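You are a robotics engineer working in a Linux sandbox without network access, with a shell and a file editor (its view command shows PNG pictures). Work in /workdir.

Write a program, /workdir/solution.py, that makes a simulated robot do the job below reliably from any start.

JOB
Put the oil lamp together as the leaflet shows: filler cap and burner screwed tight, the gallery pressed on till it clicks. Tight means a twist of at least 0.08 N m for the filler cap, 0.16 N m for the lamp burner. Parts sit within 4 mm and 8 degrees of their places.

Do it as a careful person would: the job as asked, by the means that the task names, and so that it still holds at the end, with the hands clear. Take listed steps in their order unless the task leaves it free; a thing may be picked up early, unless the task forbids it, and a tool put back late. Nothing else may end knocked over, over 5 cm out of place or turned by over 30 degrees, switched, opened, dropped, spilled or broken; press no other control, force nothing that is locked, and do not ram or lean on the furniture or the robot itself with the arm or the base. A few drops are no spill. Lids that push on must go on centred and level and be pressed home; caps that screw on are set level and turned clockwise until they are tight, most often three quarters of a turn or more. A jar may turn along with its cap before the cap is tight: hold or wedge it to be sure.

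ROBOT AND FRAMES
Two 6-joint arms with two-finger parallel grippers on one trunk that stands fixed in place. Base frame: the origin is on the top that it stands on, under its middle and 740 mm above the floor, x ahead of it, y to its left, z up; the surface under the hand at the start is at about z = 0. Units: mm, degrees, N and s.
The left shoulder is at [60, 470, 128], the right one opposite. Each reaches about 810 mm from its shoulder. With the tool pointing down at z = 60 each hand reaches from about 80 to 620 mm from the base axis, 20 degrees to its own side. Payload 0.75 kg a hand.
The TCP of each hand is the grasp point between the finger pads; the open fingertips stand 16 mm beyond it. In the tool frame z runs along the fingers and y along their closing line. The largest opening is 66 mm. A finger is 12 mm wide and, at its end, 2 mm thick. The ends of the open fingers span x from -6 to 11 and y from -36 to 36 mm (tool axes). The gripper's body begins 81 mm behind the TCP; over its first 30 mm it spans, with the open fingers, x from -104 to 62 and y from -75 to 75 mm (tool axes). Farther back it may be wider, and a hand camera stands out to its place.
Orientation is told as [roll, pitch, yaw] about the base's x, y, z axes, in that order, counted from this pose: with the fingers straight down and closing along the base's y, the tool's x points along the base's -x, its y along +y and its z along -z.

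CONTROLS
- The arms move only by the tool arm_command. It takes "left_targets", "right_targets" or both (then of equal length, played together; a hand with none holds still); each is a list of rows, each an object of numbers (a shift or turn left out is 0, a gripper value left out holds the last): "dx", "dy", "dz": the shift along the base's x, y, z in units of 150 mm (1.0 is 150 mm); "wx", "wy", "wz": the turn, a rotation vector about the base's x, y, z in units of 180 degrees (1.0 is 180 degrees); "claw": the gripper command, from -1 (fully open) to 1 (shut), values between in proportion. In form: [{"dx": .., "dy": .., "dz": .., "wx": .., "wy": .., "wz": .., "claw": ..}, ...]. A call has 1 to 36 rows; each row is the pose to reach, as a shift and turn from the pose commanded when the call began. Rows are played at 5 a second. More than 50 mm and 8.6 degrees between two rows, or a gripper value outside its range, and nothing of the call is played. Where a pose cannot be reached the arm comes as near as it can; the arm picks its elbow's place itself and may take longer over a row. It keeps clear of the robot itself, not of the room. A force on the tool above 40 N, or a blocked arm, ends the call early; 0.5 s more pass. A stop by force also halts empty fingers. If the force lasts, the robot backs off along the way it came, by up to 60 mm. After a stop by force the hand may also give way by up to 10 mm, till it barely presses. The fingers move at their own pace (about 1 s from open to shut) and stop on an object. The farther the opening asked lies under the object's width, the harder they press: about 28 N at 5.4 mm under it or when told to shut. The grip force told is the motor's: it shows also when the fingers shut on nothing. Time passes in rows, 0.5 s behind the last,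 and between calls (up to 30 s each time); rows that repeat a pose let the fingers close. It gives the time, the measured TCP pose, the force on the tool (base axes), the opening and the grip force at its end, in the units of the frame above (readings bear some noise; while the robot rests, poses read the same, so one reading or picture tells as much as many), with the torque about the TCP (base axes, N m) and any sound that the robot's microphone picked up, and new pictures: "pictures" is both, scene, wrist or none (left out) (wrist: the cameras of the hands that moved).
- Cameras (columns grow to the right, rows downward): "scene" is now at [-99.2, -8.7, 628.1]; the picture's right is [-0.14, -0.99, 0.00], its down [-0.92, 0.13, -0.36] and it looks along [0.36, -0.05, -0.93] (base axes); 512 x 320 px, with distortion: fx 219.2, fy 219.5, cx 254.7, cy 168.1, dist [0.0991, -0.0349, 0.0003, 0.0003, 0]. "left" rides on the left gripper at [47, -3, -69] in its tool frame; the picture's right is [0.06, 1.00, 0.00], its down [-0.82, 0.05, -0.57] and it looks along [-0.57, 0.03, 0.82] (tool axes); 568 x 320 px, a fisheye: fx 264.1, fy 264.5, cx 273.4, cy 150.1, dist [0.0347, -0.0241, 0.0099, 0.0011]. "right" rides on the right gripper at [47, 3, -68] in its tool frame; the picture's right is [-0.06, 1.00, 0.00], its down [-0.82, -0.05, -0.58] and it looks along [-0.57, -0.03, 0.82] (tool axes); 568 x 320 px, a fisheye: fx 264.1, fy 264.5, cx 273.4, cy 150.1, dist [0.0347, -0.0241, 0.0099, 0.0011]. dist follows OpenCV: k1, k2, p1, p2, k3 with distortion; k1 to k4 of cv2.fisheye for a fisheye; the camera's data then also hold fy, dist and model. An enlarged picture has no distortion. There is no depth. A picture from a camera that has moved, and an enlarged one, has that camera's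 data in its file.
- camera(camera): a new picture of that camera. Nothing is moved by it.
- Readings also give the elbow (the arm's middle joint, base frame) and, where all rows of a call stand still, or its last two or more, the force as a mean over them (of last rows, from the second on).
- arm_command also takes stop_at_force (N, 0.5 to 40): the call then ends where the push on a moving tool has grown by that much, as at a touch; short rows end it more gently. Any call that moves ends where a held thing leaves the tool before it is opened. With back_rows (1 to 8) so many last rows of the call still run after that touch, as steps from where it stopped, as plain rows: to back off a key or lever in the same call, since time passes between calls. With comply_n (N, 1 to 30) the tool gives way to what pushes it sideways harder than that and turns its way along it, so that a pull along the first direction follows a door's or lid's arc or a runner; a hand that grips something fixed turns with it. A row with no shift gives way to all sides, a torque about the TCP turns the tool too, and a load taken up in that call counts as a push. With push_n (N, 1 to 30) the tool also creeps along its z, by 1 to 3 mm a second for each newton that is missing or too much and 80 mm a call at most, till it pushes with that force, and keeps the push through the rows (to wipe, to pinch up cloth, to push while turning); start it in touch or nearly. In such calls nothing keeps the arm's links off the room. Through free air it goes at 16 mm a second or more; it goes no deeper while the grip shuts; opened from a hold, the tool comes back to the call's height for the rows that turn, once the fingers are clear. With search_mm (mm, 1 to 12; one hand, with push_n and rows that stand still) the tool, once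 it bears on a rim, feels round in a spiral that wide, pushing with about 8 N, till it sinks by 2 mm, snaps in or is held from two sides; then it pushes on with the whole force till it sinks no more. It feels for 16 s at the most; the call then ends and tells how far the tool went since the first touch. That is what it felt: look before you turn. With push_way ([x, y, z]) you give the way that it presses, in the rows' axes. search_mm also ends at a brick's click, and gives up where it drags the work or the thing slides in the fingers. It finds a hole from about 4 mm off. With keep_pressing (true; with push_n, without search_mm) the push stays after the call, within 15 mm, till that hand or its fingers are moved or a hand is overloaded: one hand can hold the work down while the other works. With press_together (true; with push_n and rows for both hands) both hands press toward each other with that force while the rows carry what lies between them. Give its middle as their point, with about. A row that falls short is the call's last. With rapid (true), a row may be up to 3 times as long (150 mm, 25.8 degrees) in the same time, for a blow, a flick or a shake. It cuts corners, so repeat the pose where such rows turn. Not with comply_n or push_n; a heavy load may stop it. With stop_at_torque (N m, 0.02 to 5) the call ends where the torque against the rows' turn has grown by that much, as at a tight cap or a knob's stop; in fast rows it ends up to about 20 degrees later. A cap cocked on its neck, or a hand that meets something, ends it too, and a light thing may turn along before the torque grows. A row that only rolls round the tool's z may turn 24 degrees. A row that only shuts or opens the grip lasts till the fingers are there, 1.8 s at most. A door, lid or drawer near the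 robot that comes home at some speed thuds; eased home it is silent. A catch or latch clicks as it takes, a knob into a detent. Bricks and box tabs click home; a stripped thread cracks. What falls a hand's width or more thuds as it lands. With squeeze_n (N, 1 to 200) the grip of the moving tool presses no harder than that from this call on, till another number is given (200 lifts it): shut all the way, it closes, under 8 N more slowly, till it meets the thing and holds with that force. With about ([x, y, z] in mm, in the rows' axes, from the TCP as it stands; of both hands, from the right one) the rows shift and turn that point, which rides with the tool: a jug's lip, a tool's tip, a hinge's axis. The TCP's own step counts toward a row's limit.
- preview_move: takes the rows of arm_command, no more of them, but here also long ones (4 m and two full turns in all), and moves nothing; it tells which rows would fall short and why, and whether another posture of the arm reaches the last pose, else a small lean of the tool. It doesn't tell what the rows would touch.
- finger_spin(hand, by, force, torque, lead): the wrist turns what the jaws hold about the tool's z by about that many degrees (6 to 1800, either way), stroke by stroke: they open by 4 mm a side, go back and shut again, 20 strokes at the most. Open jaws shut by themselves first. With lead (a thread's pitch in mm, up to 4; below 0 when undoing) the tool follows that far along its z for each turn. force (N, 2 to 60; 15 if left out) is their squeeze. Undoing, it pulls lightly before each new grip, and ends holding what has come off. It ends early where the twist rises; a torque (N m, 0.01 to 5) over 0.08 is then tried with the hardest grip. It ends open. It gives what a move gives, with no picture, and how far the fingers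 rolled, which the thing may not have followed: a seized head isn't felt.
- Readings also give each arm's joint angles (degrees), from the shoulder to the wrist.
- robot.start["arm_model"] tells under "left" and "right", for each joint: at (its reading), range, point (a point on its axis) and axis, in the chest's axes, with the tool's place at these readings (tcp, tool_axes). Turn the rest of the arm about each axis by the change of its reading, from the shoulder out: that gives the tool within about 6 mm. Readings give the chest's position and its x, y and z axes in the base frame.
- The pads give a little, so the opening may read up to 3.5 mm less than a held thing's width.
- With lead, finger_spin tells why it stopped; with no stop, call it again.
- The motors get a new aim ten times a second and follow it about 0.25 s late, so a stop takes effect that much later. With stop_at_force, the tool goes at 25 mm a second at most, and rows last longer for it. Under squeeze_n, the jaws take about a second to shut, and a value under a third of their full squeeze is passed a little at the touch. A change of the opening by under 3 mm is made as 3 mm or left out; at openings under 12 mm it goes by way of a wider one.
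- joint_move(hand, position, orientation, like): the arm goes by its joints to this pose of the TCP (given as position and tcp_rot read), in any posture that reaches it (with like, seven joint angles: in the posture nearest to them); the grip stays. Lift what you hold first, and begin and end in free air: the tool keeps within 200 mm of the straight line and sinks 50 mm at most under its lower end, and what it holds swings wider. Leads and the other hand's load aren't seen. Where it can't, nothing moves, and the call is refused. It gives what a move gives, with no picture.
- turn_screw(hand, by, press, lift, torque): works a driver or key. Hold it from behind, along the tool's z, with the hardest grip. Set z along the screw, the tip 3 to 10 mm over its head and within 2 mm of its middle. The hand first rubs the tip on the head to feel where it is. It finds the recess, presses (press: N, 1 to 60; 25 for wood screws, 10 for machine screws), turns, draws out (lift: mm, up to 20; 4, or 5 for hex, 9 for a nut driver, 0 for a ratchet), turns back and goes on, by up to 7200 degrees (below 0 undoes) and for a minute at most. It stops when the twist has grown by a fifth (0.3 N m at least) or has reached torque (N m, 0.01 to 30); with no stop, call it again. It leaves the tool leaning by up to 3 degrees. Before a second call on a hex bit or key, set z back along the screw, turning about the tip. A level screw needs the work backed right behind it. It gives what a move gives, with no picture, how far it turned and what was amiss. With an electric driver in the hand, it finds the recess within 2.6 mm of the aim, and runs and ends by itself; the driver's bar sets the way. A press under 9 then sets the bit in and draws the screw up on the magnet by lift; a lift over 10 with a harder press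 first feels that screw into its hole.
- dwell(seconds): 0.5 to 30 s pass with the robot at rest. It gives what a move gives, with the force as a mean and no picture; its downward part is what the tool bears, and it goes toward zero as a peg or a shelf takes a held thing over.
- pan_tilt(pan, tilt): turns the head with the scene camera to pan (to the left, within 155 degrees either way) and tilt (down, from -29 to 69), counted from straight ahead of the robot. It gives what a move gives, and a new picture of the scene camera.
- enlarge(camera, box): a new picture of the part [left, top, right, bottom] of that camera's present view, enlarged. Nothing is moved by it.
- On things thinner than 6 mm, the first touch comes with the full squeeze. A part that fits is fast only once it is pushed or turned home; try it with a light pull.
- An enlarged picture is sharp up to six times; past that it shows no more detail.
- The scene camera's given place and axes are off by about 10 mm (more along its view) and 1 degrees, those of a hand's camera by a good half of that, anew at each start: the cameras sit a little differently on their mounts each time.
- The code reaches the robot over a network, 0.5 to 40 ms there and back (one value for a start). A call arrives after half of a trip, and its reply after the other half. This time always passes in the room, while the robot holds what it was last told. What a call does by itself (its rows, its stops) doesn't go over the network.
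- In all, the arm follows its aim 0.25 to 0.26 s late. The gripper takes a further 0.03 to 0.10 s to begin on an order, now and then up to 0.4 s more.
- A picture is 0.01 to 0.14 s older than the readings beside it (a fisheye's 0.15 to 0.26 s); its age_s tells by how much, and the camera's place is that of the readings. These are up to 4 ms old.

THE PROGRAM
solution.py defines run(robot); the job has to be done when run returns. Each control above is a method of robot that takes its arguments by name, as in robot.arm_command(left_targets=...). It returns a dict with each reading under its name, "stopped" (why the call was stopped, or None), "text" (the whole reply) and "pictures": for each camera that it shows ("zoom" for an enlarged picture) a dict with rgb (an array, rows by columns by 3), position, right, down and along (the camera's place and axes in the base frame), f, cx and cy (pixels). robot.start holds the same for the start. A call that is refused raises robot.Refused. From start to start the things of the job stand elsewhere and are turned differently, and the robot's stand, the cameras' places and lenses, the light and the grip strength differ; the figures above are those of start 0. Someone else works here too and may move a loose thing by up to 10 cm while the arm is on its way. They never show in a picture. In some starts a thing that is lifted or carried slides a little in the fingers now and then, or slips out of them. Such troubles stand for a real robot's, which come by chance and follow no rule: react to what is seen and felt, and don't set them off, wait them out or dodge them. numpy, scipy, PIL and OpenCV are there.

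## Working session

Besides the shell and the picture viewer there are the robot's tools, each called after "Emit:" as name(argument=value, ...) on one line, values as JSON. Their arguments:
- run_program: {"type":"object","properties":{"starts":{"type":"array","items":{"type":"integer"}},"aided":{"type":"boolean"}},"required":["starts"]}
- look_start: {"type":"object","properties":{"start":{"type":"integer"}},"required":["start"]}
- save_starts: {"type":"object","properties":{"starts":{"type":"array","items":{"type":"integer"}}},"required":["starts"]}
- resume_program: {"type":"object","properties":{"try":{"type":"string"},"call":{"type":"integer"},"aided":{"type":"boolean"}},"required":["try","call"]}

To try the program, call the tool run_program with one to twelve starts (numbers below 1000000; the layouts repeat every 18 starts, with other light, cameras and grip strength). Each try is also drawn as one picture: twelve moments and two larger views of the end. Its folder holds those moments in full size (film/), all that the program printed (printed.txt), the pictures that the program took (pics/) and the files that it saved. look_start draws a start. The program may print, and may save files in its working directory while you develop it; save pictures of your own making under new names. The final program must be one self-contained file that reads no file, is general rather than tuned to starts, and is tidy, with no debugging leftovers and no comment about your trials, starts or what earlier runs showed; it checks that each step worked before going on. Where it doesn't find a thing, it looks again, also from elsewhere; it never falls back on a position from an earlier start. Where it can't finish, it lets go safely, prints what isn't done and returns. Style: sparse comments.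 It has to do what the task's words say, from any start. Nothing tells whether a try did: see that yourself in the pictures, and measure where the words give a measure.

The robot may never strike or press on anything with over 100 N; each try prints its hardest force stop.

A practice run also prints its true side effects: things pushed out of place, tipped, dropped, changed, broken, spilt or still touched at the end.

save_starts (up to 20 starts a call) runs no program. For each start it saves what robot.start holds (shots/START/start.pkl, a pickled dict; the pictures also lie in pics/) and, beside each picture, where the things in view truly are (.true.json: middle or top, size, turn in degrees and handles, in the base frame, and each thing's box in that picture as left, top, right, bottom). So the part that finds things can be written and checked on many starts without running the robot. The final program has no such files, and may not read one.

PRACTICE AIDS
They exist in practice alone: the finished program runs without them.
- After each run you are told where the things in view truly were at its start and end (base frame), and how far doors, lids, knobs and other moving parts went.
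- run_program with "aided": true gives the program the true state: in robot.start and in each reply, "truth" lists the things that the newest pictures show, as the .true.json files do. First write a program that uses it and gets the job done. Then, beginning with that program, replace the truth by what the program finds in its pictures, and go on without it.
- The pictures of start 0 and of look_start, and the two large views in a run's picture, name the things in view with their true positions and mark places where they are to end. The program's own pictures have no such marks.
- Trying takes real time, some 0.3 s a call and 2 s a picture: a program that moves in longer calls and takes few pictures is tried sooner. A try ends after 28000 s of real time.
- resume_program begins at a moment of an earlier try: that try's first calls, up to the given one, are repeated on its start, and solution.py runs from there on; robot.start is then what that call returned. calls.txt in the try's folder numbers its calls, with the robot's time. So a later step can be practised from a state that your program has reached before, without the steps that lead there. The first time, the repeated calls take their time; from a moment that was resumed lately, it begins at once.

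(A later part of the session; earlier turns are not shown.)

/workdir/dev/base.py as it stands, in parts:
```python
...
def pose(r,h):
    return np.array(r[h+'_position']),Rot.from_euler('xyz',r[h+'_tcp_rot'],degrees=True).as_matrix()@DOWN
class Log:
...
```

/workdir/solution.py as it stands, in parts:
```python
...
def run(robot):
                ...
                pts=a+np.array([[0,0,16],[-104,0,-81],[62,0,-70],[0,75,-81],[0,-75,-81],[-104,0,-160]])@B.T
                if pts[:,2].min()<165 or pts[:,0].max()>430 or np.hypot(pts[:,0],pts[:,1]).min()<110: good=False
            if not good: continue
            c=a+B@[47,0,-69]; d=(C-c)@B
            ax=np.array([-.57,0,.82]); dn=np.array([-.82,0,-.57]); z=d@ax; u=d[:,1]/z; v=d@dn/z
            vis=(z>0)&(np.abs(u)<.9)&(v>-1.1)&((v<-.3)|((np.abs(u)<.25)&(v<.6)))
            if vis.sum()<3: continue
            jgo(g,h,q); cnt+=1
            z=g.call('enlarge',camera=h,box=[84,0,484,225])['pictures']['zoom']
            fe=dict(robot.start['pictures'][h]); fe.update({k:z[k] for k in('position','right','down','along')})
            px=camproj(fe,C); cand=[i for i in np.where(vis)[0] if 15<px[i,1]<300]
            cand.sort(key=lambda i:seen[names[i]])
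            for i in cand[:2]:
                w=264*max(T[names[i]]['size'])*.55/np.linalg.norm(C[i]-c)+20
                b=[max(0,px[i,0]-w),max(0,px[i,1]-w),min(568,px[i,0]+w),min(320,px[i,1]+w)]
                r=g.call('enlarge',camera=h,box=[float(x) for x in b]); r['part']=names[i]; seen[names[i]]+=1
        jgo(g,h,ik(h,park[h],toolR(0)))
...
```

Emit:
run_program(starts=[0,10], aided=true)

```text
start 0: the program ran to its end; ended at 191 s after 193 calls; force stops 0; side effects: none; picture: runs/007_start0/film.png
truly, at the start (base frame, mm): iron lamp stand middle [244.0, -6.0, 13.0], turned -98.0 degrees; brass lamp font middle [114.0, 200.0, 30.0], turned -25.0 degrees; shade ring middle [308.0, 244.0, 6.0], turned -100.0 degrees; round wick middle [99.0, -141.0, 13.0], turned -26.0 degrees; flame spreader middle [379.0, -199.0, 16.0], turned 174.0 degrees; glass chimney middle [92.0, -231.0, 75.0], turned -21.0 degrees; green lamp shade middle [352.0, -330.0, 44.0], turned 121.0 degrees; filler cap middle [367.0, -88.0, 8.0], turned 21.0 degrees; lamp burner middle [235.0, -176.0, 14.0], turned 160.0 degrees; chimney gallery middle [212.0, -393.0, 14.0], turned -97.0 degrees; drilled block middle [383.0, 80.0, 10.0], turned -90.0 degrees; oil lamp leaflet middle [554.0, 183.0, 133.0], turned -94.0 degrees
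truly, at the end (base frame, mm): iron lamp stand middle [244.0, -6.0, 13.0], turned -98.0 degrees; brass lamp font middle [114.0, 200.0, 30.0], turned -25.0 degrees; shade ring middle [308.0, 244.0, 6.0], turned -100.0 degrees; round wick middle [99.0, -141.0, 13.0], turned -26.0 degrees; flame spreader middle [379.0, -199.0, 16.0], turned 174.0 degrees; glass chimney middle [92.0, -231.0, 75.0], turned -21.0 degrees; green lamp shade middle [352.0, -330.0, 44.0], turned 121.0 degrees; filler cap middle [367.0, -88.0, 8.0], turned 21.0 degrees; lamp burner middle [235.0, -176.0, 14.0], turned 160.0 degrees; chimney gallery middle [212.0, -393.0, 14.0], turned -97.0 degrees
{'stand': 8, 'font': 5, 'ring': 7, 'wick': 4, 'spreader': 9, 'chimney': 5, 'shade': 9, 'cap': 9, 'burner': 8, 'gallery': 7, 'block': 7, 'leaflet': 4}

start 10: the program ran to its end; ended at 231 s after 207 calls; force stops 0; side effects: none; picture: runs/007_start10/film.png
truly, at the start (base frame, mm): iron lamp stand middle [313.0, 0.0, 13.0], turned -90.0 degrees; brass lamp font middle [102.0, 207.0, 30.0], turned 179.0 degrees; shade ring middle [270.0, 253.0, 6.0], turned 12.0 degrees; round wick middle [172.0, 66.0, 13.0], turned 39.0 degrees; flame spreader middle [430.0, -63.0, 16.0], turned 136.0 degrees; glass chimney middle [512.0, -79.0, 75.0], turned 130.0 degrees; green lamp shade middle [358.0, -221.0, 44.0], turned 89.0 degrees; filler cap middle [188.0, -2.0, 8.0], turned 23.0 degrees; lamp burner middle [131.0, -242.0, 14.0], turned -101.0 degrees; chimney gallery middle [139.0, -81.0, 14.0], turned 13.0 degrees; drilled block middle [433.0, 130.0, 10.0], turned -90.0 degrees; oil lamp leaflet middle [583.0, 286.0, 133.0], turned -88.0 degrees
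truly, at the end (base frame, mm): iron lamp stand middle [313.0, 0.0, 13.0], turned -90.0 degrees; brass lamp font middle [102.0, 207.0, 30.0], turned 179.0 degrees; shade ring middle [270.0, 253.0, 6.0], turned 12.0 degrees; round wick middle [172.0, 66.0, 13.0], turned 39.0 degrees; flame spreader middle [430.0, -63.0, 16.0], turned 136.0 degrees; glass chimney middle [512.0, -79.0, 75.0], turned 130.0 degrees; green lamp shade middle [358.0, -221.0, 44.0], turned 89.0 degrees; filler cap middle [188.0, -2.0, 8.0], turned 23.0 degrees; lamp burner middle [131.0, -242.0, 14.0], turned -101.0 degrees; chimney gallery middle [139.0, -81.0, 14.0], turned 13.0 degrees
{'stand': 8, 'font': 7, 'ring': 7, 'wick': 7, 'spreader': 8, 'chimney': 5, 'shade': 10, 'cap': 10, 'burner': 9, 'gallery': 9, 'block': 4, 'leaflet': 2}
```

```bash
cd /workdir; ls runs; tail -3 runs/007_start0/printed.txt
```

```text
002_start1
003_start0
004_start0
005_start0
006_start0
006_start10
007_start0
007_start10
{'stand': 8, 'font': 5, 'ring': 7, 'wick': 4, 'spreader': 9, 'chimney': 5, 'shade': 9, 'cap': 9, 'burner': 8, 'gallery': 7, 'block': 7, 'leaflet': 4}
```

```bash
cd /workdir; cat > dev/an2.py <<'E'
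from base import *
import sys
rows={}
for run in ['007_start0','007_start10']:
    L=pickle.load(open(f'runs/{run}/log.pkl','rb'))
    T={t['name'].split()[-1]:t for t in L[0][2]['truth']}
    for i,(n,k,r) in enumerate(L):
        if 'part' in r:
            z=r['pictures']['zoom']; d=z['position']-T[r['part']]['centre']; el=np.degrees(np.arcsin(d[2]/np.linalg.norm(d)))
            rows.setdefault(r['part'],[]).append((el,run,i,z))
out=[]
for p in ['font','wick','spreader','chimney','shade','cap','burner','gallery','ring','stand']:
    v=sorted(rows[p],key=lambda a:a[0]); ims=[]
    for el,run,i,z in [v[0],v[1],v[3],v[-1]]:
        im=cv2.resize(z['rgb'],(230,230),interpolation=cv2.INTER_AREA); cv2.putText(im,f'{run[9:]}:{i} {el:.0f}',(3,15),0,.5,(255,255,0)); ims.append(im)
    out.append(np.hstack(ims))
cv2.imwrite('pics/a.png',np.hstack([np.vstack(out[:5]),np.vstack(out[5:])])[...,::-1])
E
python3 dev/an2.py
```

```text
(no output)
```

View /workdir/pics/a.png

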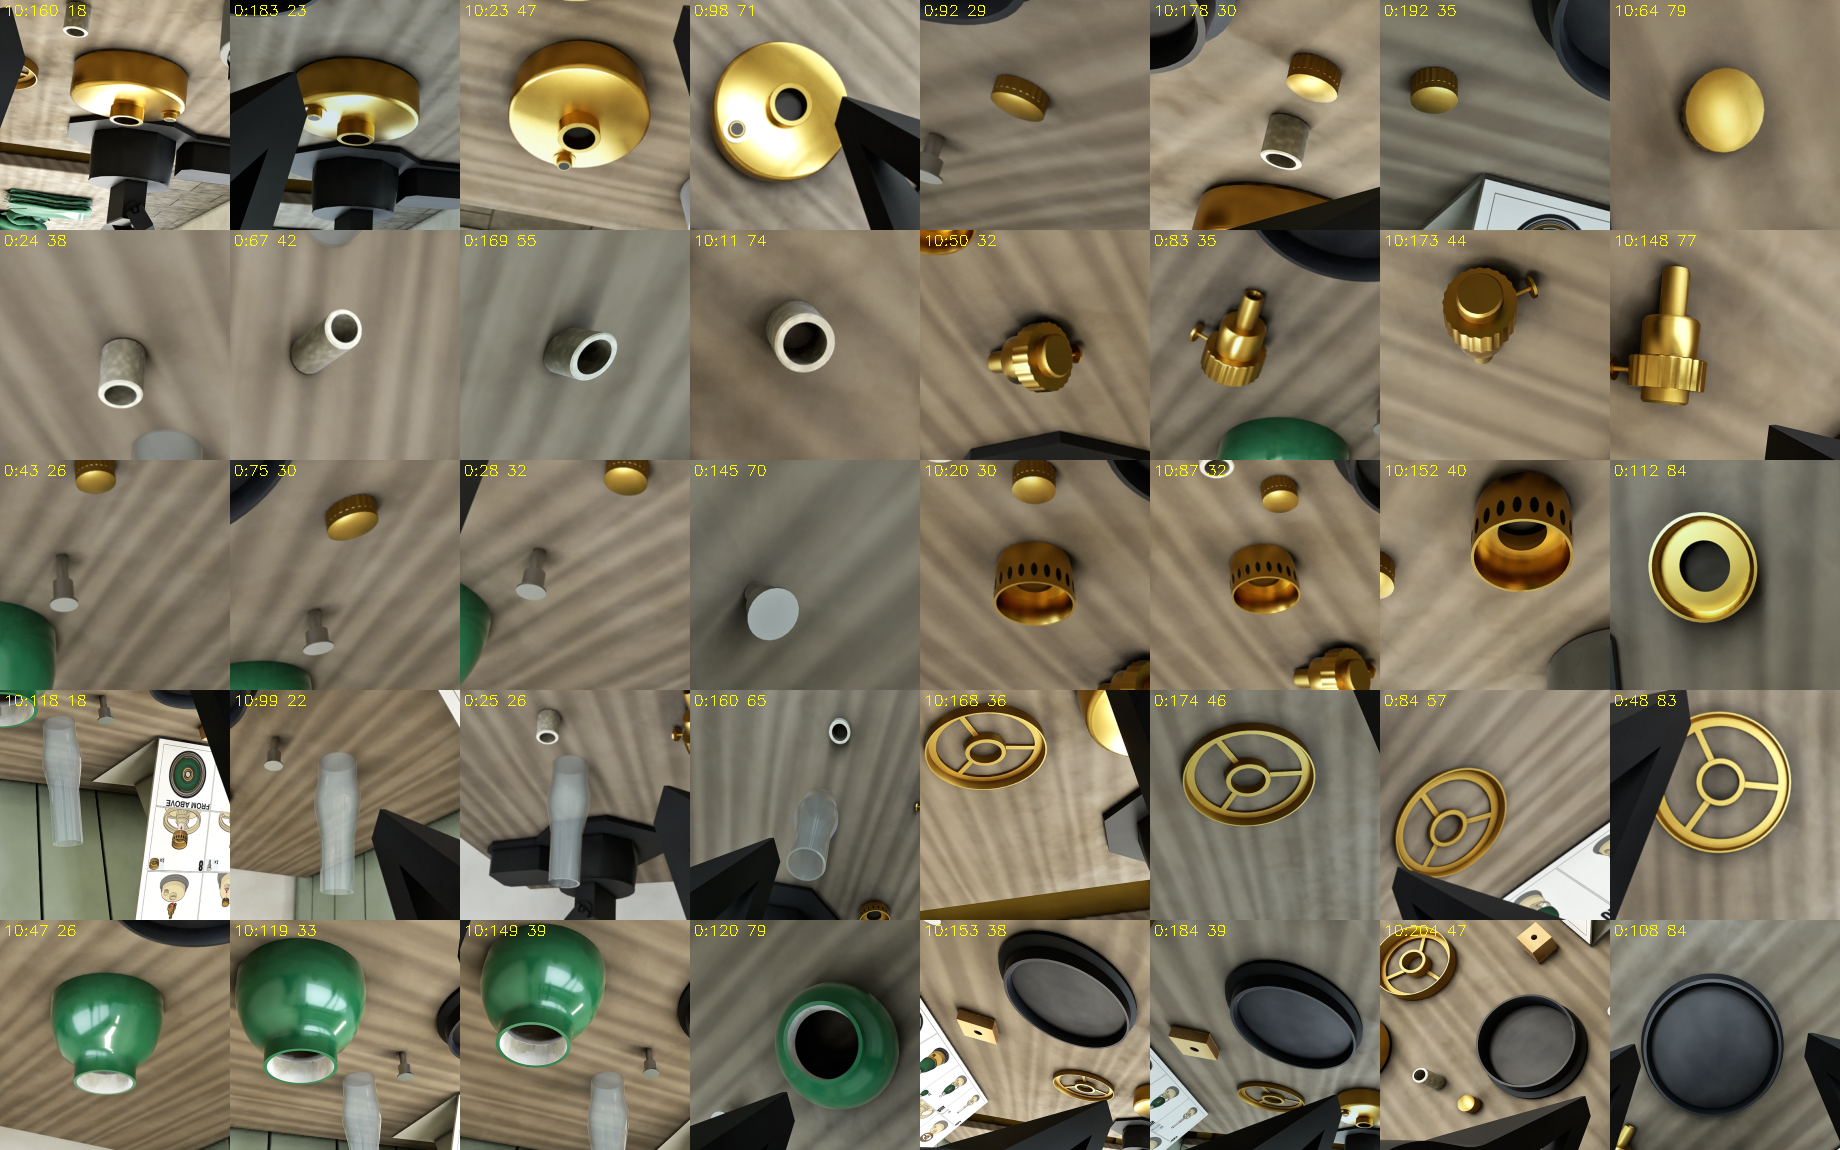

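```bash
cd /workdir; cat > src/10_geom.py <<'E'
import cv2
import numpy as np
from scipy.spatial.transform import Rotation

X, Y, Z = np.eye(3)
DOWN = np.diag([-1.0, 1.0, -1.0])


def norm(v):
    return float(np.linalg.norm(v))


def unit(v):
    v = np.asarray(v, float)
    return v / np.maximum(np.linalg.norm(v, axis=-1, keepdims=True), 1e-9)


def wrap(a):
    return (np.asarray(a) + 180.0) % 360.0 - 180.0


def rot(v):
    """Matrix of a rotation vector given in degrees."""
    return cv2.Rodrigues(np.radians(np.asarray(v, float)))[0]


def unrot(R):
    return np.degrees(Rotation.from_matrix(R).as_rotvec())


def angle(a, b):
    return float(np.degrees(np.arctan2(norm(np.cross(a, b)), np.dot(a, b))))


def bearing(v):
    return float(np.degrees(np.arctan2(v[1], v[0])))


def heading(a):
    return np.array([np.cos(np.radians(a)), np.sin(np.radians(a)), 0.0])


def swing(a, b):
    """The shortest rotation that takes direction a to direction b."""
    axis = np.cross(a, b)
    if norm(axis) < 1e-9:
        axis = np.cross(a, X if abs(unit(a)[0]) < 0.9 else Y)
    return rot(unit(axis) * angle(a, b))


class Pose:
    def __init__(self, p=(0, 0, 0), R=None):
        self.p = np.array(p, float)
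        self.R = np.eye(3) if R is None else np.array(R, float)

    def __matmul__(self, other):
        if isinstance(other, Pose):
            return Pose(self.p + self.R @ other.p, self.R @ other.R)
        return np.asarray(other, float) @ self.R.T + self.p

    @property
    def inv(self):
        return Pose(-self.R.T @ self.p, self.R.T)

    @property
    def axis(self):
        return self.R[:, 2]

    def shifted(self, d):
        return Pose(self.p + d, self.R)

    def turned(self, R, about):
        return Pose(about + R @ (self.p - about), R @ self.R)

    def nudged(self, d):
        """Shift by d[:3] and turn by d[3:], both in the parent's axes."""
        return Pose(self.p + d[:3], rot(d[3:]) @ self.R)

    def offset_to(self, other):
        return np.r_[other.p - self.p, unrot(other.R @ self.R.T)]
E
cat > dev/fitlib.py <<'E'
import sys; sys.path.insert(0,'/workdir/dev')
exec(open('/workdir/src/10_geom.py').read())
import pickle
np.set_printoptions(precision=2,suppress=True,linewidth=200)
class Shape:
    def __init__(s,prof,clear=False):
        s.prof=np.array(prof,float); s.clear=clear
        s.a=s.prof; s.b=np.roll(s.prof,-1,0); d=unit(s.b-s.a); s.n=np.c_[d[:,1],-d[:,0]]
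        s.crease=(s.n*np.roll(s.n,1,0)).sum(1)<0.82
    def hides(s,P,eye,eps=.25):
        D=eye-P; L=np.linalg.norm(D,axis=1,keepdims=True); D=D/L
        nr,nz=s.n[:,0],s.n[:,1]; k=(s.n*s.a).sum(1)
        u=k-nz*P[:,2:]; v=-nz*D[:,2:]
        A=nr**2*(D[:,:2]**2).sum(1)[:,None]-v*v; B=nr**2*(P[:,:2]*D[:,:2]).sum(1)[:,None]-u*v; C=nr**2*(P[:,:2]**2).sum(1)[:,None]-u*u
        disc=B*B-A*C; root=np.sqrt(np.maximum(disc,0)); A=np.where(np.abs(A)<1e-12,1e-12,A)
        out=np.zeros(len(P),bool); e=s.b-s.a; ln=np.linalg.norm(e,axis=1)
        for t in((-B+root)/A,(-B-root)/A):
            Q=P[:,None]+t[...,None]*D[:,None]; r=np.hypot(Q[...,0],Q[...,1])-s.a[:,0]; z=Q[...,2]-s.a[:,1]
            f=(r*e[:,0]+z*e[:,1])/ln**2
            out|=((disc>-1e-6)&(t>1.5)&(t<L)&(f>=0)&(f<=1)&(np.abs(r*nr+z*nz)<.05)&((s.a[:,0]+s.b[:,0])>0)).any(1)
        return out
    def samples(s,eye,step):
        rho=np.hypot(*eye[:2]); pc=np.arctan2(eye[1],eye[0]); out=[]
        for i,(r,z) in enumerate(s.a):
            if r>0:
                m=int(np.clip(2*np.pi*r/step,16,120)); ph=(np.arange(m)+.37*i)*2*np.pi/m
                f1,f2=[n[0]*(rho*np.cos(ph-pc)-r)+n[1]*(eye[2]-z)>0 for n in(s.n[i-1],s.n[i])]
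                keep=(f1!=f2)|(s.crease[i]&(f1|s.clear))
                out+=[(i,0,p,0) for p in ph[keep]]
            n=s.n[i]
            if n[0]>.05:
                c=(r-n[1]*(eye[2]-z)/n[0])/max(rho,1e-6); m=int(norm(s.b[i]-s.a[i])/step+.6)
                if abs(c)<1: out+=[(i,(j+.5)/m,pc+sg*np.arccos(c),1) for j in range(m) for sg in(1,-1)]
        S=np.array(out); P,T=s.points(S)
        if s.clear: return S
        i=S[:,0].astype(int); n=s.n[i]+(S[:,3:]==0)*s.n[i-1]; n=unit(n)*.15
        return S[~s.hides(P+np.c_[n[:,0]*np.cos(S[:,2]),n[:,0]*np.sin(S[:,2]),n[:,1]],eye)]
    def points(s,S,prof=None):
        a=s.a if prof is None else prof; i=S[:,0].astype(int); e=np.roll(a,-1,0)[i]-a[i]; rz=a[i]+S[:,1:2]*e; c,sn=np.cos(S[:,2]),np.sin(S[:,2])
        P=np.c_[rz[:,0]*c,rz[:,0]*sn,rz[:,1]]
        T=np.where(S[:,3:]>0,unit(np.c_[e[:,0]*c,e[:,0]*sn,e[:,1]]),np.c_[-sn,c,0*c])
        return P,T
class View:
    def __init__(s,c):
        s.c=c; s.rgb=c['rgb']; U,_,V=np.linalg.svd(np.array([c['right'],c['down'],c['along']]).T); s.pose=Pose(c['position'],U@V)
        s.f=c['f']; s.c0=np.array([c['cx'],c['cy']]); s.img=cv2.GaussianBlur(s.rgb.astype(np.float32),(0,0),.8); s.size=np.array(s.rgb.shape[1::-1])
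    def px(s,Q): return Q[...,:2]/np.maximum(Q[...,2:],1e-3)*s.f+s.c0
    def inside(s,u,m=3): return ((u>m)&(u<s.size-1-m)).all(-1)
    def scan(s,u,n,L):
        d=np.arange(-L-1,L+1.01,.5); t=np.c_[-n[:,1],n[:,0]]
        acc=0
        for o in(-1.5,0,1.5):
            G=(u[:,None]+d[None,:,None]*n[:,None]+o*t[:,None]).astype(np.float32)
            acc=acc+cv2.remap(s.img,G[...,0],G[...,1],cv2.INTER_LINEAR,borderMode=cv2.BORDER_REPLICATE)/3
        g=np.linalg.norm(acc[:,2:]-acc[:,:-2],axis=2); d=d[1:-1]
        pk=(g[:,1:-1]>=g[:,:-2])&(g[:,1:-1]>g[:,2:])
        off=d[1:-1]+.25*(g[:,:-2]-g[:,2:])/np.minimum(g[:,:-2]-2*g[:,1:-1]+g[:,2:],-1e-6)
        st=np.where(pk,g[:,1:-1],0); o=np.argsort(-st,1)[:,:6]
        st=np.take_along_axis(st,o,1); return np.where(st>0,np.take_along_axis(off,o,1),0),st**2/(st**2+25)
    def response(s,blur):
        im=cv2.GaussianBlur(s.rgb.astype(np.float32),(0,0),1.0); gx=cv2.Sobel(im,-1,1,0)/8; gy=cv2.Sobel(im,-1,0,1)/8
        xx,xy,yy=(gx*gx).sum(2),(gx*gy).sum(2),(gy*gy).sum(2); m=xx+yy+30
        return cv2.GaussianBlur(np.dstack([(xx-yy)/m,2*xy/m]),(0,0),blur)
def normals(v,Q,T):
    u=v.px(Q); t=unit(v.px(Q+.05*T)-u); return u,np.c_[t[:,1],-t[:,0]]
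def assign(res,off,st,sig):
    w=st*np.exp(-.5*((off-res[:,None])/sig)**2); W=w.sum(1)
    k=w.argmax(1); return off[np.arange(len(k)),k],w.max(1)/(w.max(1)+.15)
def shift_search(v,u,n,L,blur=1.5):
    Rm=v.response(blur); Rm=np.pad(Rm,((L,L),(L,L),(0,0))); S=np.zeros((2*L+1,2*L+1))
    for (x,y),(a,b) in zip(np.round(u).astype(int),n):
        S+=Rm[y:y+2*L+1,x:x+2*L+1]@[a*a-b*b,2*a*b]
    j=np.unravel_index(S.argmax(),S.shape); return np.array(j[::-1])-L,S.max()/len(u)
def draw(v,u,col=(255,0,255),im=None,sc=1):
    if im is None: im=cv2.resize(v.rgb,None,fx=sc,fy=sc,interpolation=cv2.INTER_CUBIC)
    for p in u: cv2.circle(im,tuple(np.round(((p+.5)*sc-.5)*8).astype(int)),6,col,-1,cv2.LINE_AA,3)
    return im
E
cat > dev/an3.py <<'E'
from fitlib import *
sel=[('0',183),('10',160),('10',148),('0',83),('0',43),('10',152),('10',99),('10',47),('10',153),('10',168),('0',112),('10',178)]
L={k:pickle.load(open(f'runs/007_start{k}/log.pkl','rb')) for k in('0','10')}
ims=[]
for k,i in sel:
    im=L[k][i][2]['pictures']['zoom']['rgb'][::-1,::-1]; ims.append(cv2.resize(im,(450,450),interpolation=cv2.INTER_AREA))
cv2.imwrite('pics/a.png',np.vstack([np.hstack(ims[j:j+4]) for j in(0,4,8)])[...,::-1])
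E
python3 dev/an3.py
```

```text
(no output)
```

View /workdir/pics/a.png

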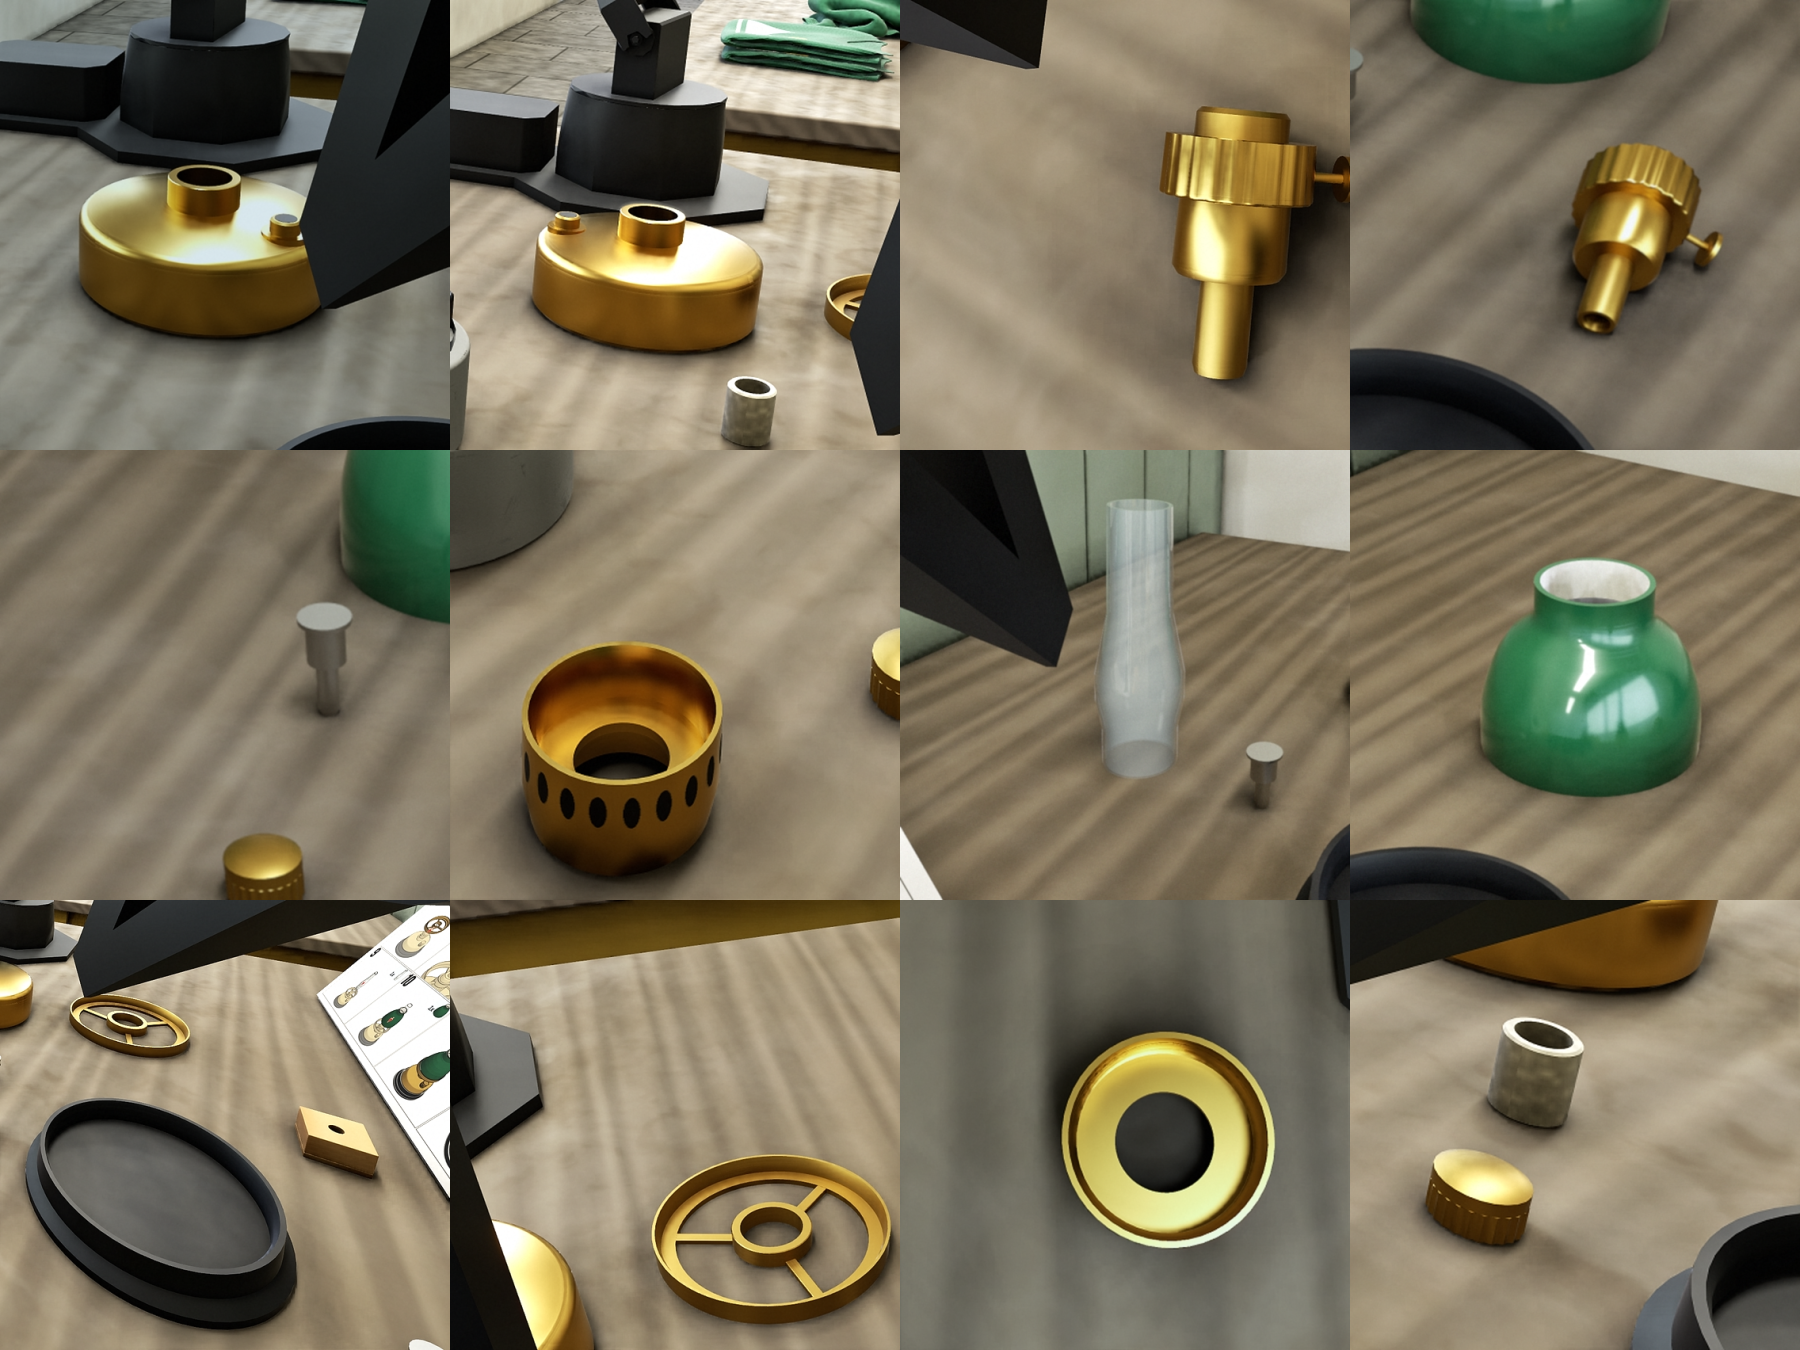

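```bash
cd /workdir; cat > dev/prof.py <<'E'
PROF=dict(
stand=[[(0,0),(80,0),(80,4),(72,10),(71,26),(67.5,26),(67.5,8),(0,8)]],
font=[[(0,0),(66,0),(66,34),(64.8,36.8),(62,38.5),(18,46),(18,60),(13.5,60),(13.5,40),(0,40)]],
ring=[[(52,0),(63,0),(63,12),(60.5,12),(60.5,3),(52,3)],[(15.5,0),(20,0),(20,6),(15.5,6)]],
wick=[[(8,0),(10.75,0),(10.75,26),(8,26)]],
spreader=[[(0,0),(4,0),(4,16),(6.5,16),(6.5,31),(9.5,31),(9.5,32.5),(0,32.5)]],
chimney=[[(19.5,0),(21,0),(21,14),(24.5,30),(24.5,45),(21,65),(18,85),(17,150),(15.5,150),(16.5,85),(23,40),(19.5,14)]],
shade=[[(56,0),(58.5,0),(57,20),(52,42),(43,60),(29.5,70),(29.5,88),(26.5,88),(26.5,68),(50,42)]],
cap=[[(0,0),(12.5,0),(12.5,10),(12,13.5),(0,15)]],
gallery=[[(15.5,0),(22,0),(26,10),(26,28),(24,28),(24,16),(12,16),(12,12),(15.5,12)]],
burner=[[(0,0),(12.5,0),(12.5,8),(22,8),(22,24),(15,24),(15,42),(7.5,42),(7.5,68),(4.5,68),(4.5,50),(0,50)]])
E
cat > dev/an4.py <<'E'
from fitlib import *
from prof import PROF
import base,sys
SH={k:[Shape(p,k=='chimney') for p in v] for k,v in PROF.items()}
def gather(v,cam,T,stepx=5):
    Ps,Ts,ids=[],[],[]
    for j,(n,t) in enumerate(T.items()):
        if n not in SH or n=='burner': continue
        o=np.r_[t['centre'][:2],0]; q=cam.inv@o
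        if q[2]<50 or norm(q)>650: continue
        for s in SH[n]:
            P,Tn=s.points(s.samples(cam.p-o,stepx*norm(q)/v.f)); Ps.append(P+o); Ts.append(Tn); ids+=[j]*len(P)
    P,Tn,ids=np.vstack(Ps),np.vstack(Ts),np.array(ids); u=v.px(cam.inv@P); k=v.inside(u)
    return P[k],Tn[k],ids[k]
def fingermask(views):
    g=np.array([v.rgb.max(2) for v in views]); m=(np.percentile(g,75,axis=0)<62).astype(np.uint8); m[:250]=0
    return cv2.dilate(cv2.morphologyEx(m,cv2.MORPH_OPEN,np.ones((5,5))),np.ones((9,9)))
def fitcam(v,T,mask):
    cam=v.pose; P,Tn,ids=gather(v,cam,T); Rm=v.response(2.5); Rm[mask>0]=0
    w=1/np.sqrt(np.bincount(ids))[ids]
    def score(d):
        c=Pose(cam.p+d[3:],rot(d[:3])@cam.R); u,n=normals(v,c.inv@P,Tn@c.R); k=v.inside(u); u=np.round(u[k]).astype(int); n=n[k]
        r=Rm[u[:,1],u[:,0]]; return (w[k]*(r[:,0]*(n[:,0]**2-n[:,1]**2)+r[:,1]*2*n[:,0]*n[:,1])).sum()
    rng=np.random.default_rng(0); pop=rng.normal(size=(1500,6))*[3,3,3,6,6,6]
    for it in range(8):
        sc=np.array([score(d) for d in pop]); best=pop[np.argsort(-sc)[:20]]
        pop=np.vstack([best,np.repeat(best,12,0)+rng.normal(size=(240,6))*np.array([1,1,1,4,4,4])*.75**it])
    d=best[0]; cam=Pose(cam.p+d[3:],rot(d[:3])@cam.R)
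    for L,sigs in((8,(4,3,2)),(5,(2,1.5,1)),(4,(1,.7,.7))):
        P,Tn,ids=gather(v,cam,T,4); u0,n=normals(v,cam.inv@P,Tn@cam.R); k=mask[u0[:,1].astype(int),u0[:,0].astype(int)]==0
        P,u0,n,ids=P[k],u0[k],n[k],ids[k]; off,st=v.scan(u0,n,L)
        f=lambda c:((v.px(c.inv@P)-u0)*n).sum(1)
        for sg in sigs:
            for it in range(2):
                r=f(cam); tg,w=assign(r,off,st,sg); J=np.array([(f(cam.nudged(e*.01))-r)/.01 for e in np.eye(6)]).T
                w=w/np.maximum(1,np.bincount(ids)/40)[ids]
                H=J.T@(J*w[:,None])+np.diag([.01]*6); cam=cam.nudged(np.linalg.solve(H,J.T@(w*(tg-r))))
    good=np.abs(tg-f(cam))<1; return cam,H,good.mean(),len(set(ids)),v.px(cam.inv@P)
if __name__=='__main__':
  for run in sys.argv[1:]:
    L=pickle.load(open(f'runs/{run}/log.pkl','rb')); T={t['name'].split()[-1]:t for t in L[0][2]['truth']}; out=[]; ims=[]
    for h in('left','right'):
        idx=[i for i,(n,k,r) in enumerate(L) if n=='enlarge' and k['camera']==h and 'part' not in r]
        V=[View(L[i][2]['pictures']['zoom']) for i in idx]; mask=fingermask(V)
        for i,v in zip(idx,V):
            cam,H,g,no,u=fitcam(v,T,mask); r=L[i-1][2]; d=v.pose.offset_to(cam)
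            out.append((h,i,r,v.pose.p,v.pose.R,cam.p,cam.R,H,g,no)); ims.append(cv2.resize(draw(v,u),(380,380),interpolation=cv2.INTER_AREA))
            if i%3==0: print(h,i,d,round(g,2),no,np.sqrt(np.diag(np.linalg.inv(H)))[[2,3]])
    pickle.dump(out,open(f'runs/{run}/fits.pkl','wb'))
    cv2.imwrite('pics/a.png',np.vstack([np.hstack(ims[j:j+20:5]) for j in(0,22)])[...,::-1])
E
time python3 dev/an4.py 007_start10 007_start0
```

```text
left 9 [-2.04 -1.2  -1.16  0.95 -0.81  0.18] 0.75 8 [0.47 0.09]
left 18 [ 7.52  3.95 -0.08  1.15  0.85 -0.01] 0.7 8 [0.67 0.11]
left 27 [-0.74  4.19  2.69  0.68  0.2   0.45] 0.65 6 [0.39 0.11]
left 36 [6.09 0.84 3.92 1.41 0.26 0.54] 0.75 7 [0.31 0.09]
left 45 [ 2.8   4.99  1.    1.14 -0.08  0.05] 0.77 9 [0.49 0.08]
left 54 [-0.47 -2.01  2.03  0.67  0.26 -0.12] 0.77 8 [0.73 0.1 ]
left 63 [ 0.34 -1.39 -0.69  0.88 -0.28 -0.03] 0.68 8 [0.19 0.07]
left 72 [ 6.72  0.06  1.25  1.62 -0.28  0.2 ] 0.72 6 [0.53 0.14]
left 90 [-0.91  2.01  2.08  1.28  0.21  0.23] 0.7 7 [0.3 0.1]
right 117 [-14.86   3.88  19.25   2.37   0.8    3.85] 0.84 8 [0.75 0.1 ]
right 138 [ -6.5  -15.61  18.31   3.16  -2.25   1.18] 0.81 9 [0.29 0.05]
right 147 [-7.76  5.63 19.14  3.81  0.84  3.25] 0.84 7 [0.92 0.1 ]
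right 159 [  0.05 -10.16  16.77   1.59  -4.41   0.77] 0.88 6 [0.95 0.1 ]
right 180 [-7.77 -1.28 21.07  3.75  1.27  2.88] 0.82 6 [0.24 0.18]
right 186 [-6.5  -9.58 21.07  3.39 -1.33  2.56] 0.75 8 [0.21 0.06]
right 195 [-6.39  3.25 21.84  3.62  1.2   3.3 ] 0.86 8 [0.71 0.09]
left 9 [ 3.94 11.46  1.58  1.65  1.97  1.51] 0.73 7 [0.76 0.11]
left 18 [6.71 8.38 4.02 0.83 1.87 2.67] 0.71 9 [0.34 0.06]
left 27 [ 0.96  1.22 10.56  0.89  0.71  3.22] 0.73 7 [0.51 0.07]
left 42 [3.98 3.33 9.64 0.96 0.84 2.88] 0.72 5 [0.93 0.12]
left 57 [5.81 7.66 8.64 1.11 0.88 3.07] 0.72 6 [0.48 0.09]
left 66 [7.82 5.19 3.43 1.87 2.6  1.58] 0.66 8 [0.28 0.07]
left 78 [-1.13 -0.08  7.36  0.41 -0.04  3.32] 0.67 3 [0.83 0.15]
left 90 [-7.77  0.17  3.11 -0.61 -0.77  3.  ] 0.7 3 [0.87 0.12]
right 102 [-7.42 -0.1   5.35  2.01 -1.56  2.78] 0.75 8 [0.26 0.04]
right 114 [-11.24   5.59   6.66   1.42  -2.31   2.29] 0.75 7 [0.31 0.1 ]
right 123 [-3.24 -2.67  4.58 -0.04 -2.66  1.96] 0.87 4 [0.91 0.14]
right 135 [-15.12   7.13   4.09   0.36  -1.07   3.18] 0.82 4 [0.86 0.16]
right 147 [-12.5    7.32   4.82   1.35  -1.06   2.86] 0.74 7 [0.3 0.1]
right 159 [-8.47 10.75  9.35  1.57 -0.95  1.9 ] 0.8 7 [0.53 0.1 ]
right 168 [-9.68  3.67  7.84  1.19 -3.1   2.09] 0.81 8 [0.51 0.07]
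right 177 [-8.38 11.    4.26  0.66 -1.93  1.95] 0.76 5 [0.41 0.09]
right 186 [-8.52 -0.91  5.19  1.2  -3.11  2.09] 0.67 5 [0.62 0.14]
real	2m0.732s
user	1m46.722s
sys	0m0.788s
```

View /workdir/pics/a.png

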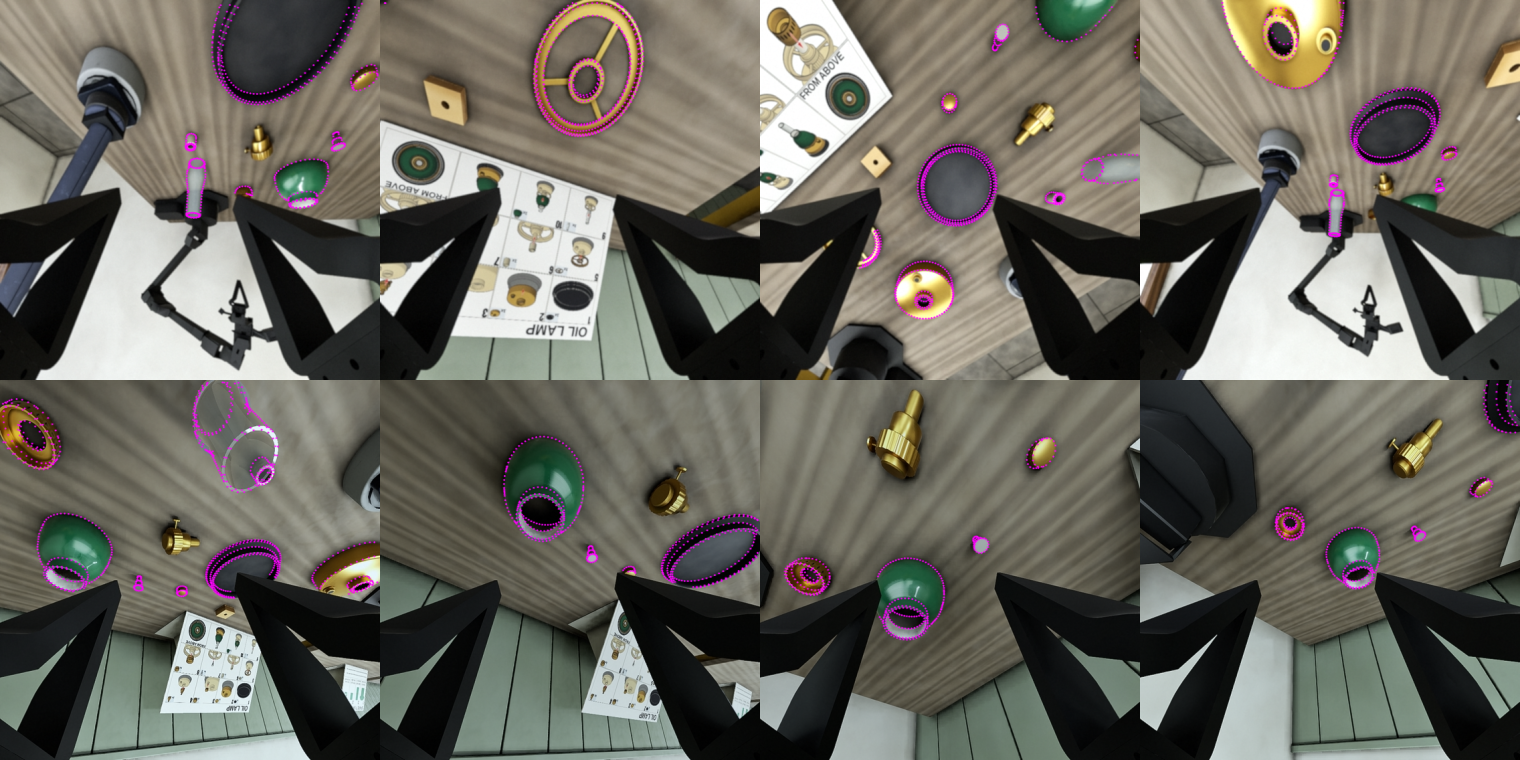

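```bash
cd /workdir; cat > dev/an5.py <<'E'
from fitlib import *
from prof import PROF
import sys
data={}
for run in['007_start0','007_start10']:
    L=pickle.load(open(f'runs/{run}/log.pkl','rb')); T={t['name'].split()[-1]:t for t in L[0][2]['truth']}
    for h,i,r,p0,R0,p,R,H,g,no in pickle.load(open(f'runs/{run}/fits.pkl','rb')):
        for j in(1,2):
            if i+j<len(L) and 'part' in L[i+j][2]:
                n=L[i+j][2]['part']; data.setdefault(n,[]).append((L[i+j][2]['pictures']['zoom'],Pose(p,R),T[n]))
    del L
def fitpart(n):
    prof=[np.array(p,float) for p in PROF[n]]; prof0=np.vstack(prof); V=[]
    for z,cam,t in data[n]:
        v=View(z); o=Pose(np.r_[t['centre'][:2],0])
        if n=='burner':
            if not t['tilt']: continue
            o=BUR(t)
        V.append([v,cam.inv@o,cam.inv@o,cam])
    cut=np.cumsum([0]+[len(p) for p in prof]); free=np.ones(prof0.shape,bool); free[:,0]=prof0[:,0]>0; free[:,1]=prof0[:,1]>0
    A=prof0.copy(); nd=6 if n=='burner' else 3
    for rnd,(Lmm,sigs) in enumerate([(3,(1.2,.8)),(2,(.8,.5)),(1.5,(.5,.3)),(1,(.3,.25)),(1,(.25,.2))]):
        sh=[Shape(A[a:b],n=='chimney') for a,b in zip(cut,cut[1:])]; obs=[]
        for e in V:
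            v,o=e[:2]; k=v.f/o.p[2]; S=[s.samples(o.inv.p,max(1,7/k)) for s in sh]
            def pts(A,S=S): 
                x=[s.points(q,A[a:b]) for s,q,a,b in zip(sh,S,cut,cut[1:])]; return np.vstack([y[0] for y in x]),np.vstack([y[1] for y in x])
            P,Tn=pts(A); u,nn=normals(v,o@P,Tn@o.R.T); m=v.inside(u)
            if rnd==0:
                d,_=shift_search(v,u[m],nn[m],int((8 if n=='burner' else 3)*k),2); e[1]=o=o.shifted(np.r_[d/k,0]); u,nn=normals(v,o@P,Tn@o.R.T); m=v.inside(u)
            obs.append((pts,u,nn,m,k)+v.scan(u,nn,int(Lmm*k)+2))
        for sg in sigs:
            nf=free.sum(); N=nf+nd*len(V); H=np.zeros((N,N)); b=np.zeros(N)
            for j,(e,(pts,u,nn,m,k,off,st)) in enumerate(zip(V,obs)):
                v,o=e[:2]; f=lambda A,o:((v.px(o@pts(A)[0])-u)*nn).sum(1)/k
                r=f(A,o); tg,w=assign(r,off/k,st,sg); w=w*m/.3**2; J=np.zeros((len(r),N))
                for c,(a1,a2) in enumerate(zip(*np.where(free))):
                    B=A.copy(); B[a1,a2]+=.01; J[:,c]=(f(B,o)-r)/.01
                for c in range(nd): J[:,nf+nd*j+c]=(f(A,o.nudged(np.eye(6)[c]*.01))-r)/.01
                H+=J.T@(J*w[:,None]); b+=J.T@(w*(tg-r)); sl=slice(nf+nd*j,nf+nd*j+nd)
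                pw=np.array([4,4,4,.1,.1,.1])[:nd] if n!='burner' else np.array([.5,.5,.5,.1,.1,.1])
                H[sl,sl]+=np.diag(pw); b[sl]+=pw*o.offset_to(e[2])[:nd]
            H[:nf,:nf]+=np.eye(nf)*3; b[:nf]+=1*(prof0-A)[free]; x=np.linalg.solve(H,b); A[free]+=x[:nf]
            for j,e in enumerate(V): e[1]=e[1].nudged(np.r_[x[nf+nd*j:nf+nd*j+nd],0,0,0][:6])
    print(n,[[tuple(float(x) for x in p) for p in A[a:b].round(1)] for a,b in zip(cut,cut[1:])])
    if n=='burner': print([((e[3]@e[1]).p.round(1),(e[3]@e[1]).axis.round(2)) for e in V[::4]])
    ims=[]
    V2=sorted(zip(V,obs),key=lambda a:-a[1][4]*a[1][3].mean()**4*(1.2-abs(a[0][1].axis@unit(a[0][1].p))))
    for e,ob in V2[:NI]:
        u=e[0].px(e[1]@ob[0](A)[0]); c=(u.min(0)+u.max(0))/2; w=np.ptp(u,axis=0).max()*.55
        sc=430/2/w; M=np.array([[-sc,0,215+sc*c[0]],[0,-sc,215+sc*c[1]]]); im=cv2.warpAffine(e[0].rgb,M,(430,430),flags=cv2.INTER_CUBIC); ims.append(draw(e[0],u@M[:,:2].T+M[:,2],im=im))
    return ims
def BUR(t):
    a=np.sin(np.radians(109))*heading(t['yaw']+BY)+np.cos(np.radians(109))*Z; c=np.array(t['centre'])+heading(t['yaw']+BY+90)*7*BS
    return Pose(c-34*a,swing(Z,a))
BY,BS=-90,-1
if __name__=='__main__':
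    NI=1 if len(sys.argv)>5 else 2
    ims=sum([fitpart(n) for n in sys.argv[1:]],[]); ims+=[ims[0]*0]*(-len(ims)%4)
    cv2.imwrite('pics/a.png',np.vstack([np.hstack(ims[j:j+4]) for j in range(0,len(ims),4)])[...,::-1])
E
time python3 dev/an5.py stand font ring wick spreader chimney shade cap gallery burner
```

```text
stand [[(0.0, 0.0), (79.8, 0.0), (79.8, 4.8), (72.8, 10.9), (71.9, 25.7), (68.7, 25.8), (66.9, 9.6), (0.0, 8.0)]]
font [[(0.0, 0.0), (65.5, 0.0), (66.1, 35.7), (64.8, 37.9), (65.0, 38.3), (19.0, 44.9), (18.9, 59.6), (14.3, 59.9), (13.6, 43.7), (0.0, 40.0)]]
ring [[(52.2, 0.0), (62.7, 0.0), (63.0, 12.5), (61.3, 12.5), (59.7, 3.4), (51.8, 3.5)], [(15.1, 0.0), (21.1, 0.0), (21.2, 10.2), (15.3, 5.1)]]
wick [[(7.8, 0.0), (11.2, 0.0), (11.3, 24.5), (8.1, 25.3)]]
spreader [[(0.0, 0.0), (3.8, 0.0), (4.0, 16.3), (6.9, 17.9), (7.0, 31.0), (9.4, 32.4), (9.5, 32.5), (0.0, 32.5)]]
chimney [[(19.8, 0.0), (21.1, 0.0), (20.7, 15.5), (23.0, 30.2), (25.4, 45.5), (22.0, 65.1), (18.0, 84.9), (17.1, 149.9), (15.2, 150.0), (17.2, 85.1), (23.6, 40.9), (20.2, 14.0)]]
shade [[(55.7, 0.0), (58.4, 0.0), (58.1, 20.2), (51.8, 43.3), (42.9, 59.2), (29.7, 70.3), (30.0, 88.3), (27.0, 88.3), (27.0, 68.2), (50.0, 42.0)]]
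cap [[(0.0, 0.0), (12.4, 0.0), (12.4, 10.3), (12.5, 13.0), (0.0, 15.0)]]
gallery [[(16.9, 0.0), (23.5, 0.0), (25.3, 8.9), (25.6, 28.2), (24.0, 28.2), (24.6, 17.1), (12.4, 13.2), (12.4, 13.2), (15.5, 12.0)]]
burner [[(0.0, 0.0), (12.8, 0.0), (12.2, 8.3), (21.8, 8.0), (21.9, 24.1), (15.3, 24.2), (14.9, 41.8), (7.5, 42.2), (7.3, 67.9), (5.2, 67.6), (4.5, 50.0), (0.0, 50.0)]]
[(array([ 237.5, -208.5,   22.3]), array([ 0.34,  0.88, -0.32])), (array([ 227.9, -210.1,   23.4]), array([ 0.33,  0.89, -0.32])), (array([ 157.7, -238. ,   26. ]), array([-0.94,  0.18, -0.3 ])), (array([ 171.6, -240.3,   26.4]), array([-0.92,  0.18, -0.35])), (array([ 170.3, -244.4,   27.5]), array([-0.93,  0.19, -0.32]))]
real	0m31.182s
user	0m29.253s
sys	0m2.213s
```

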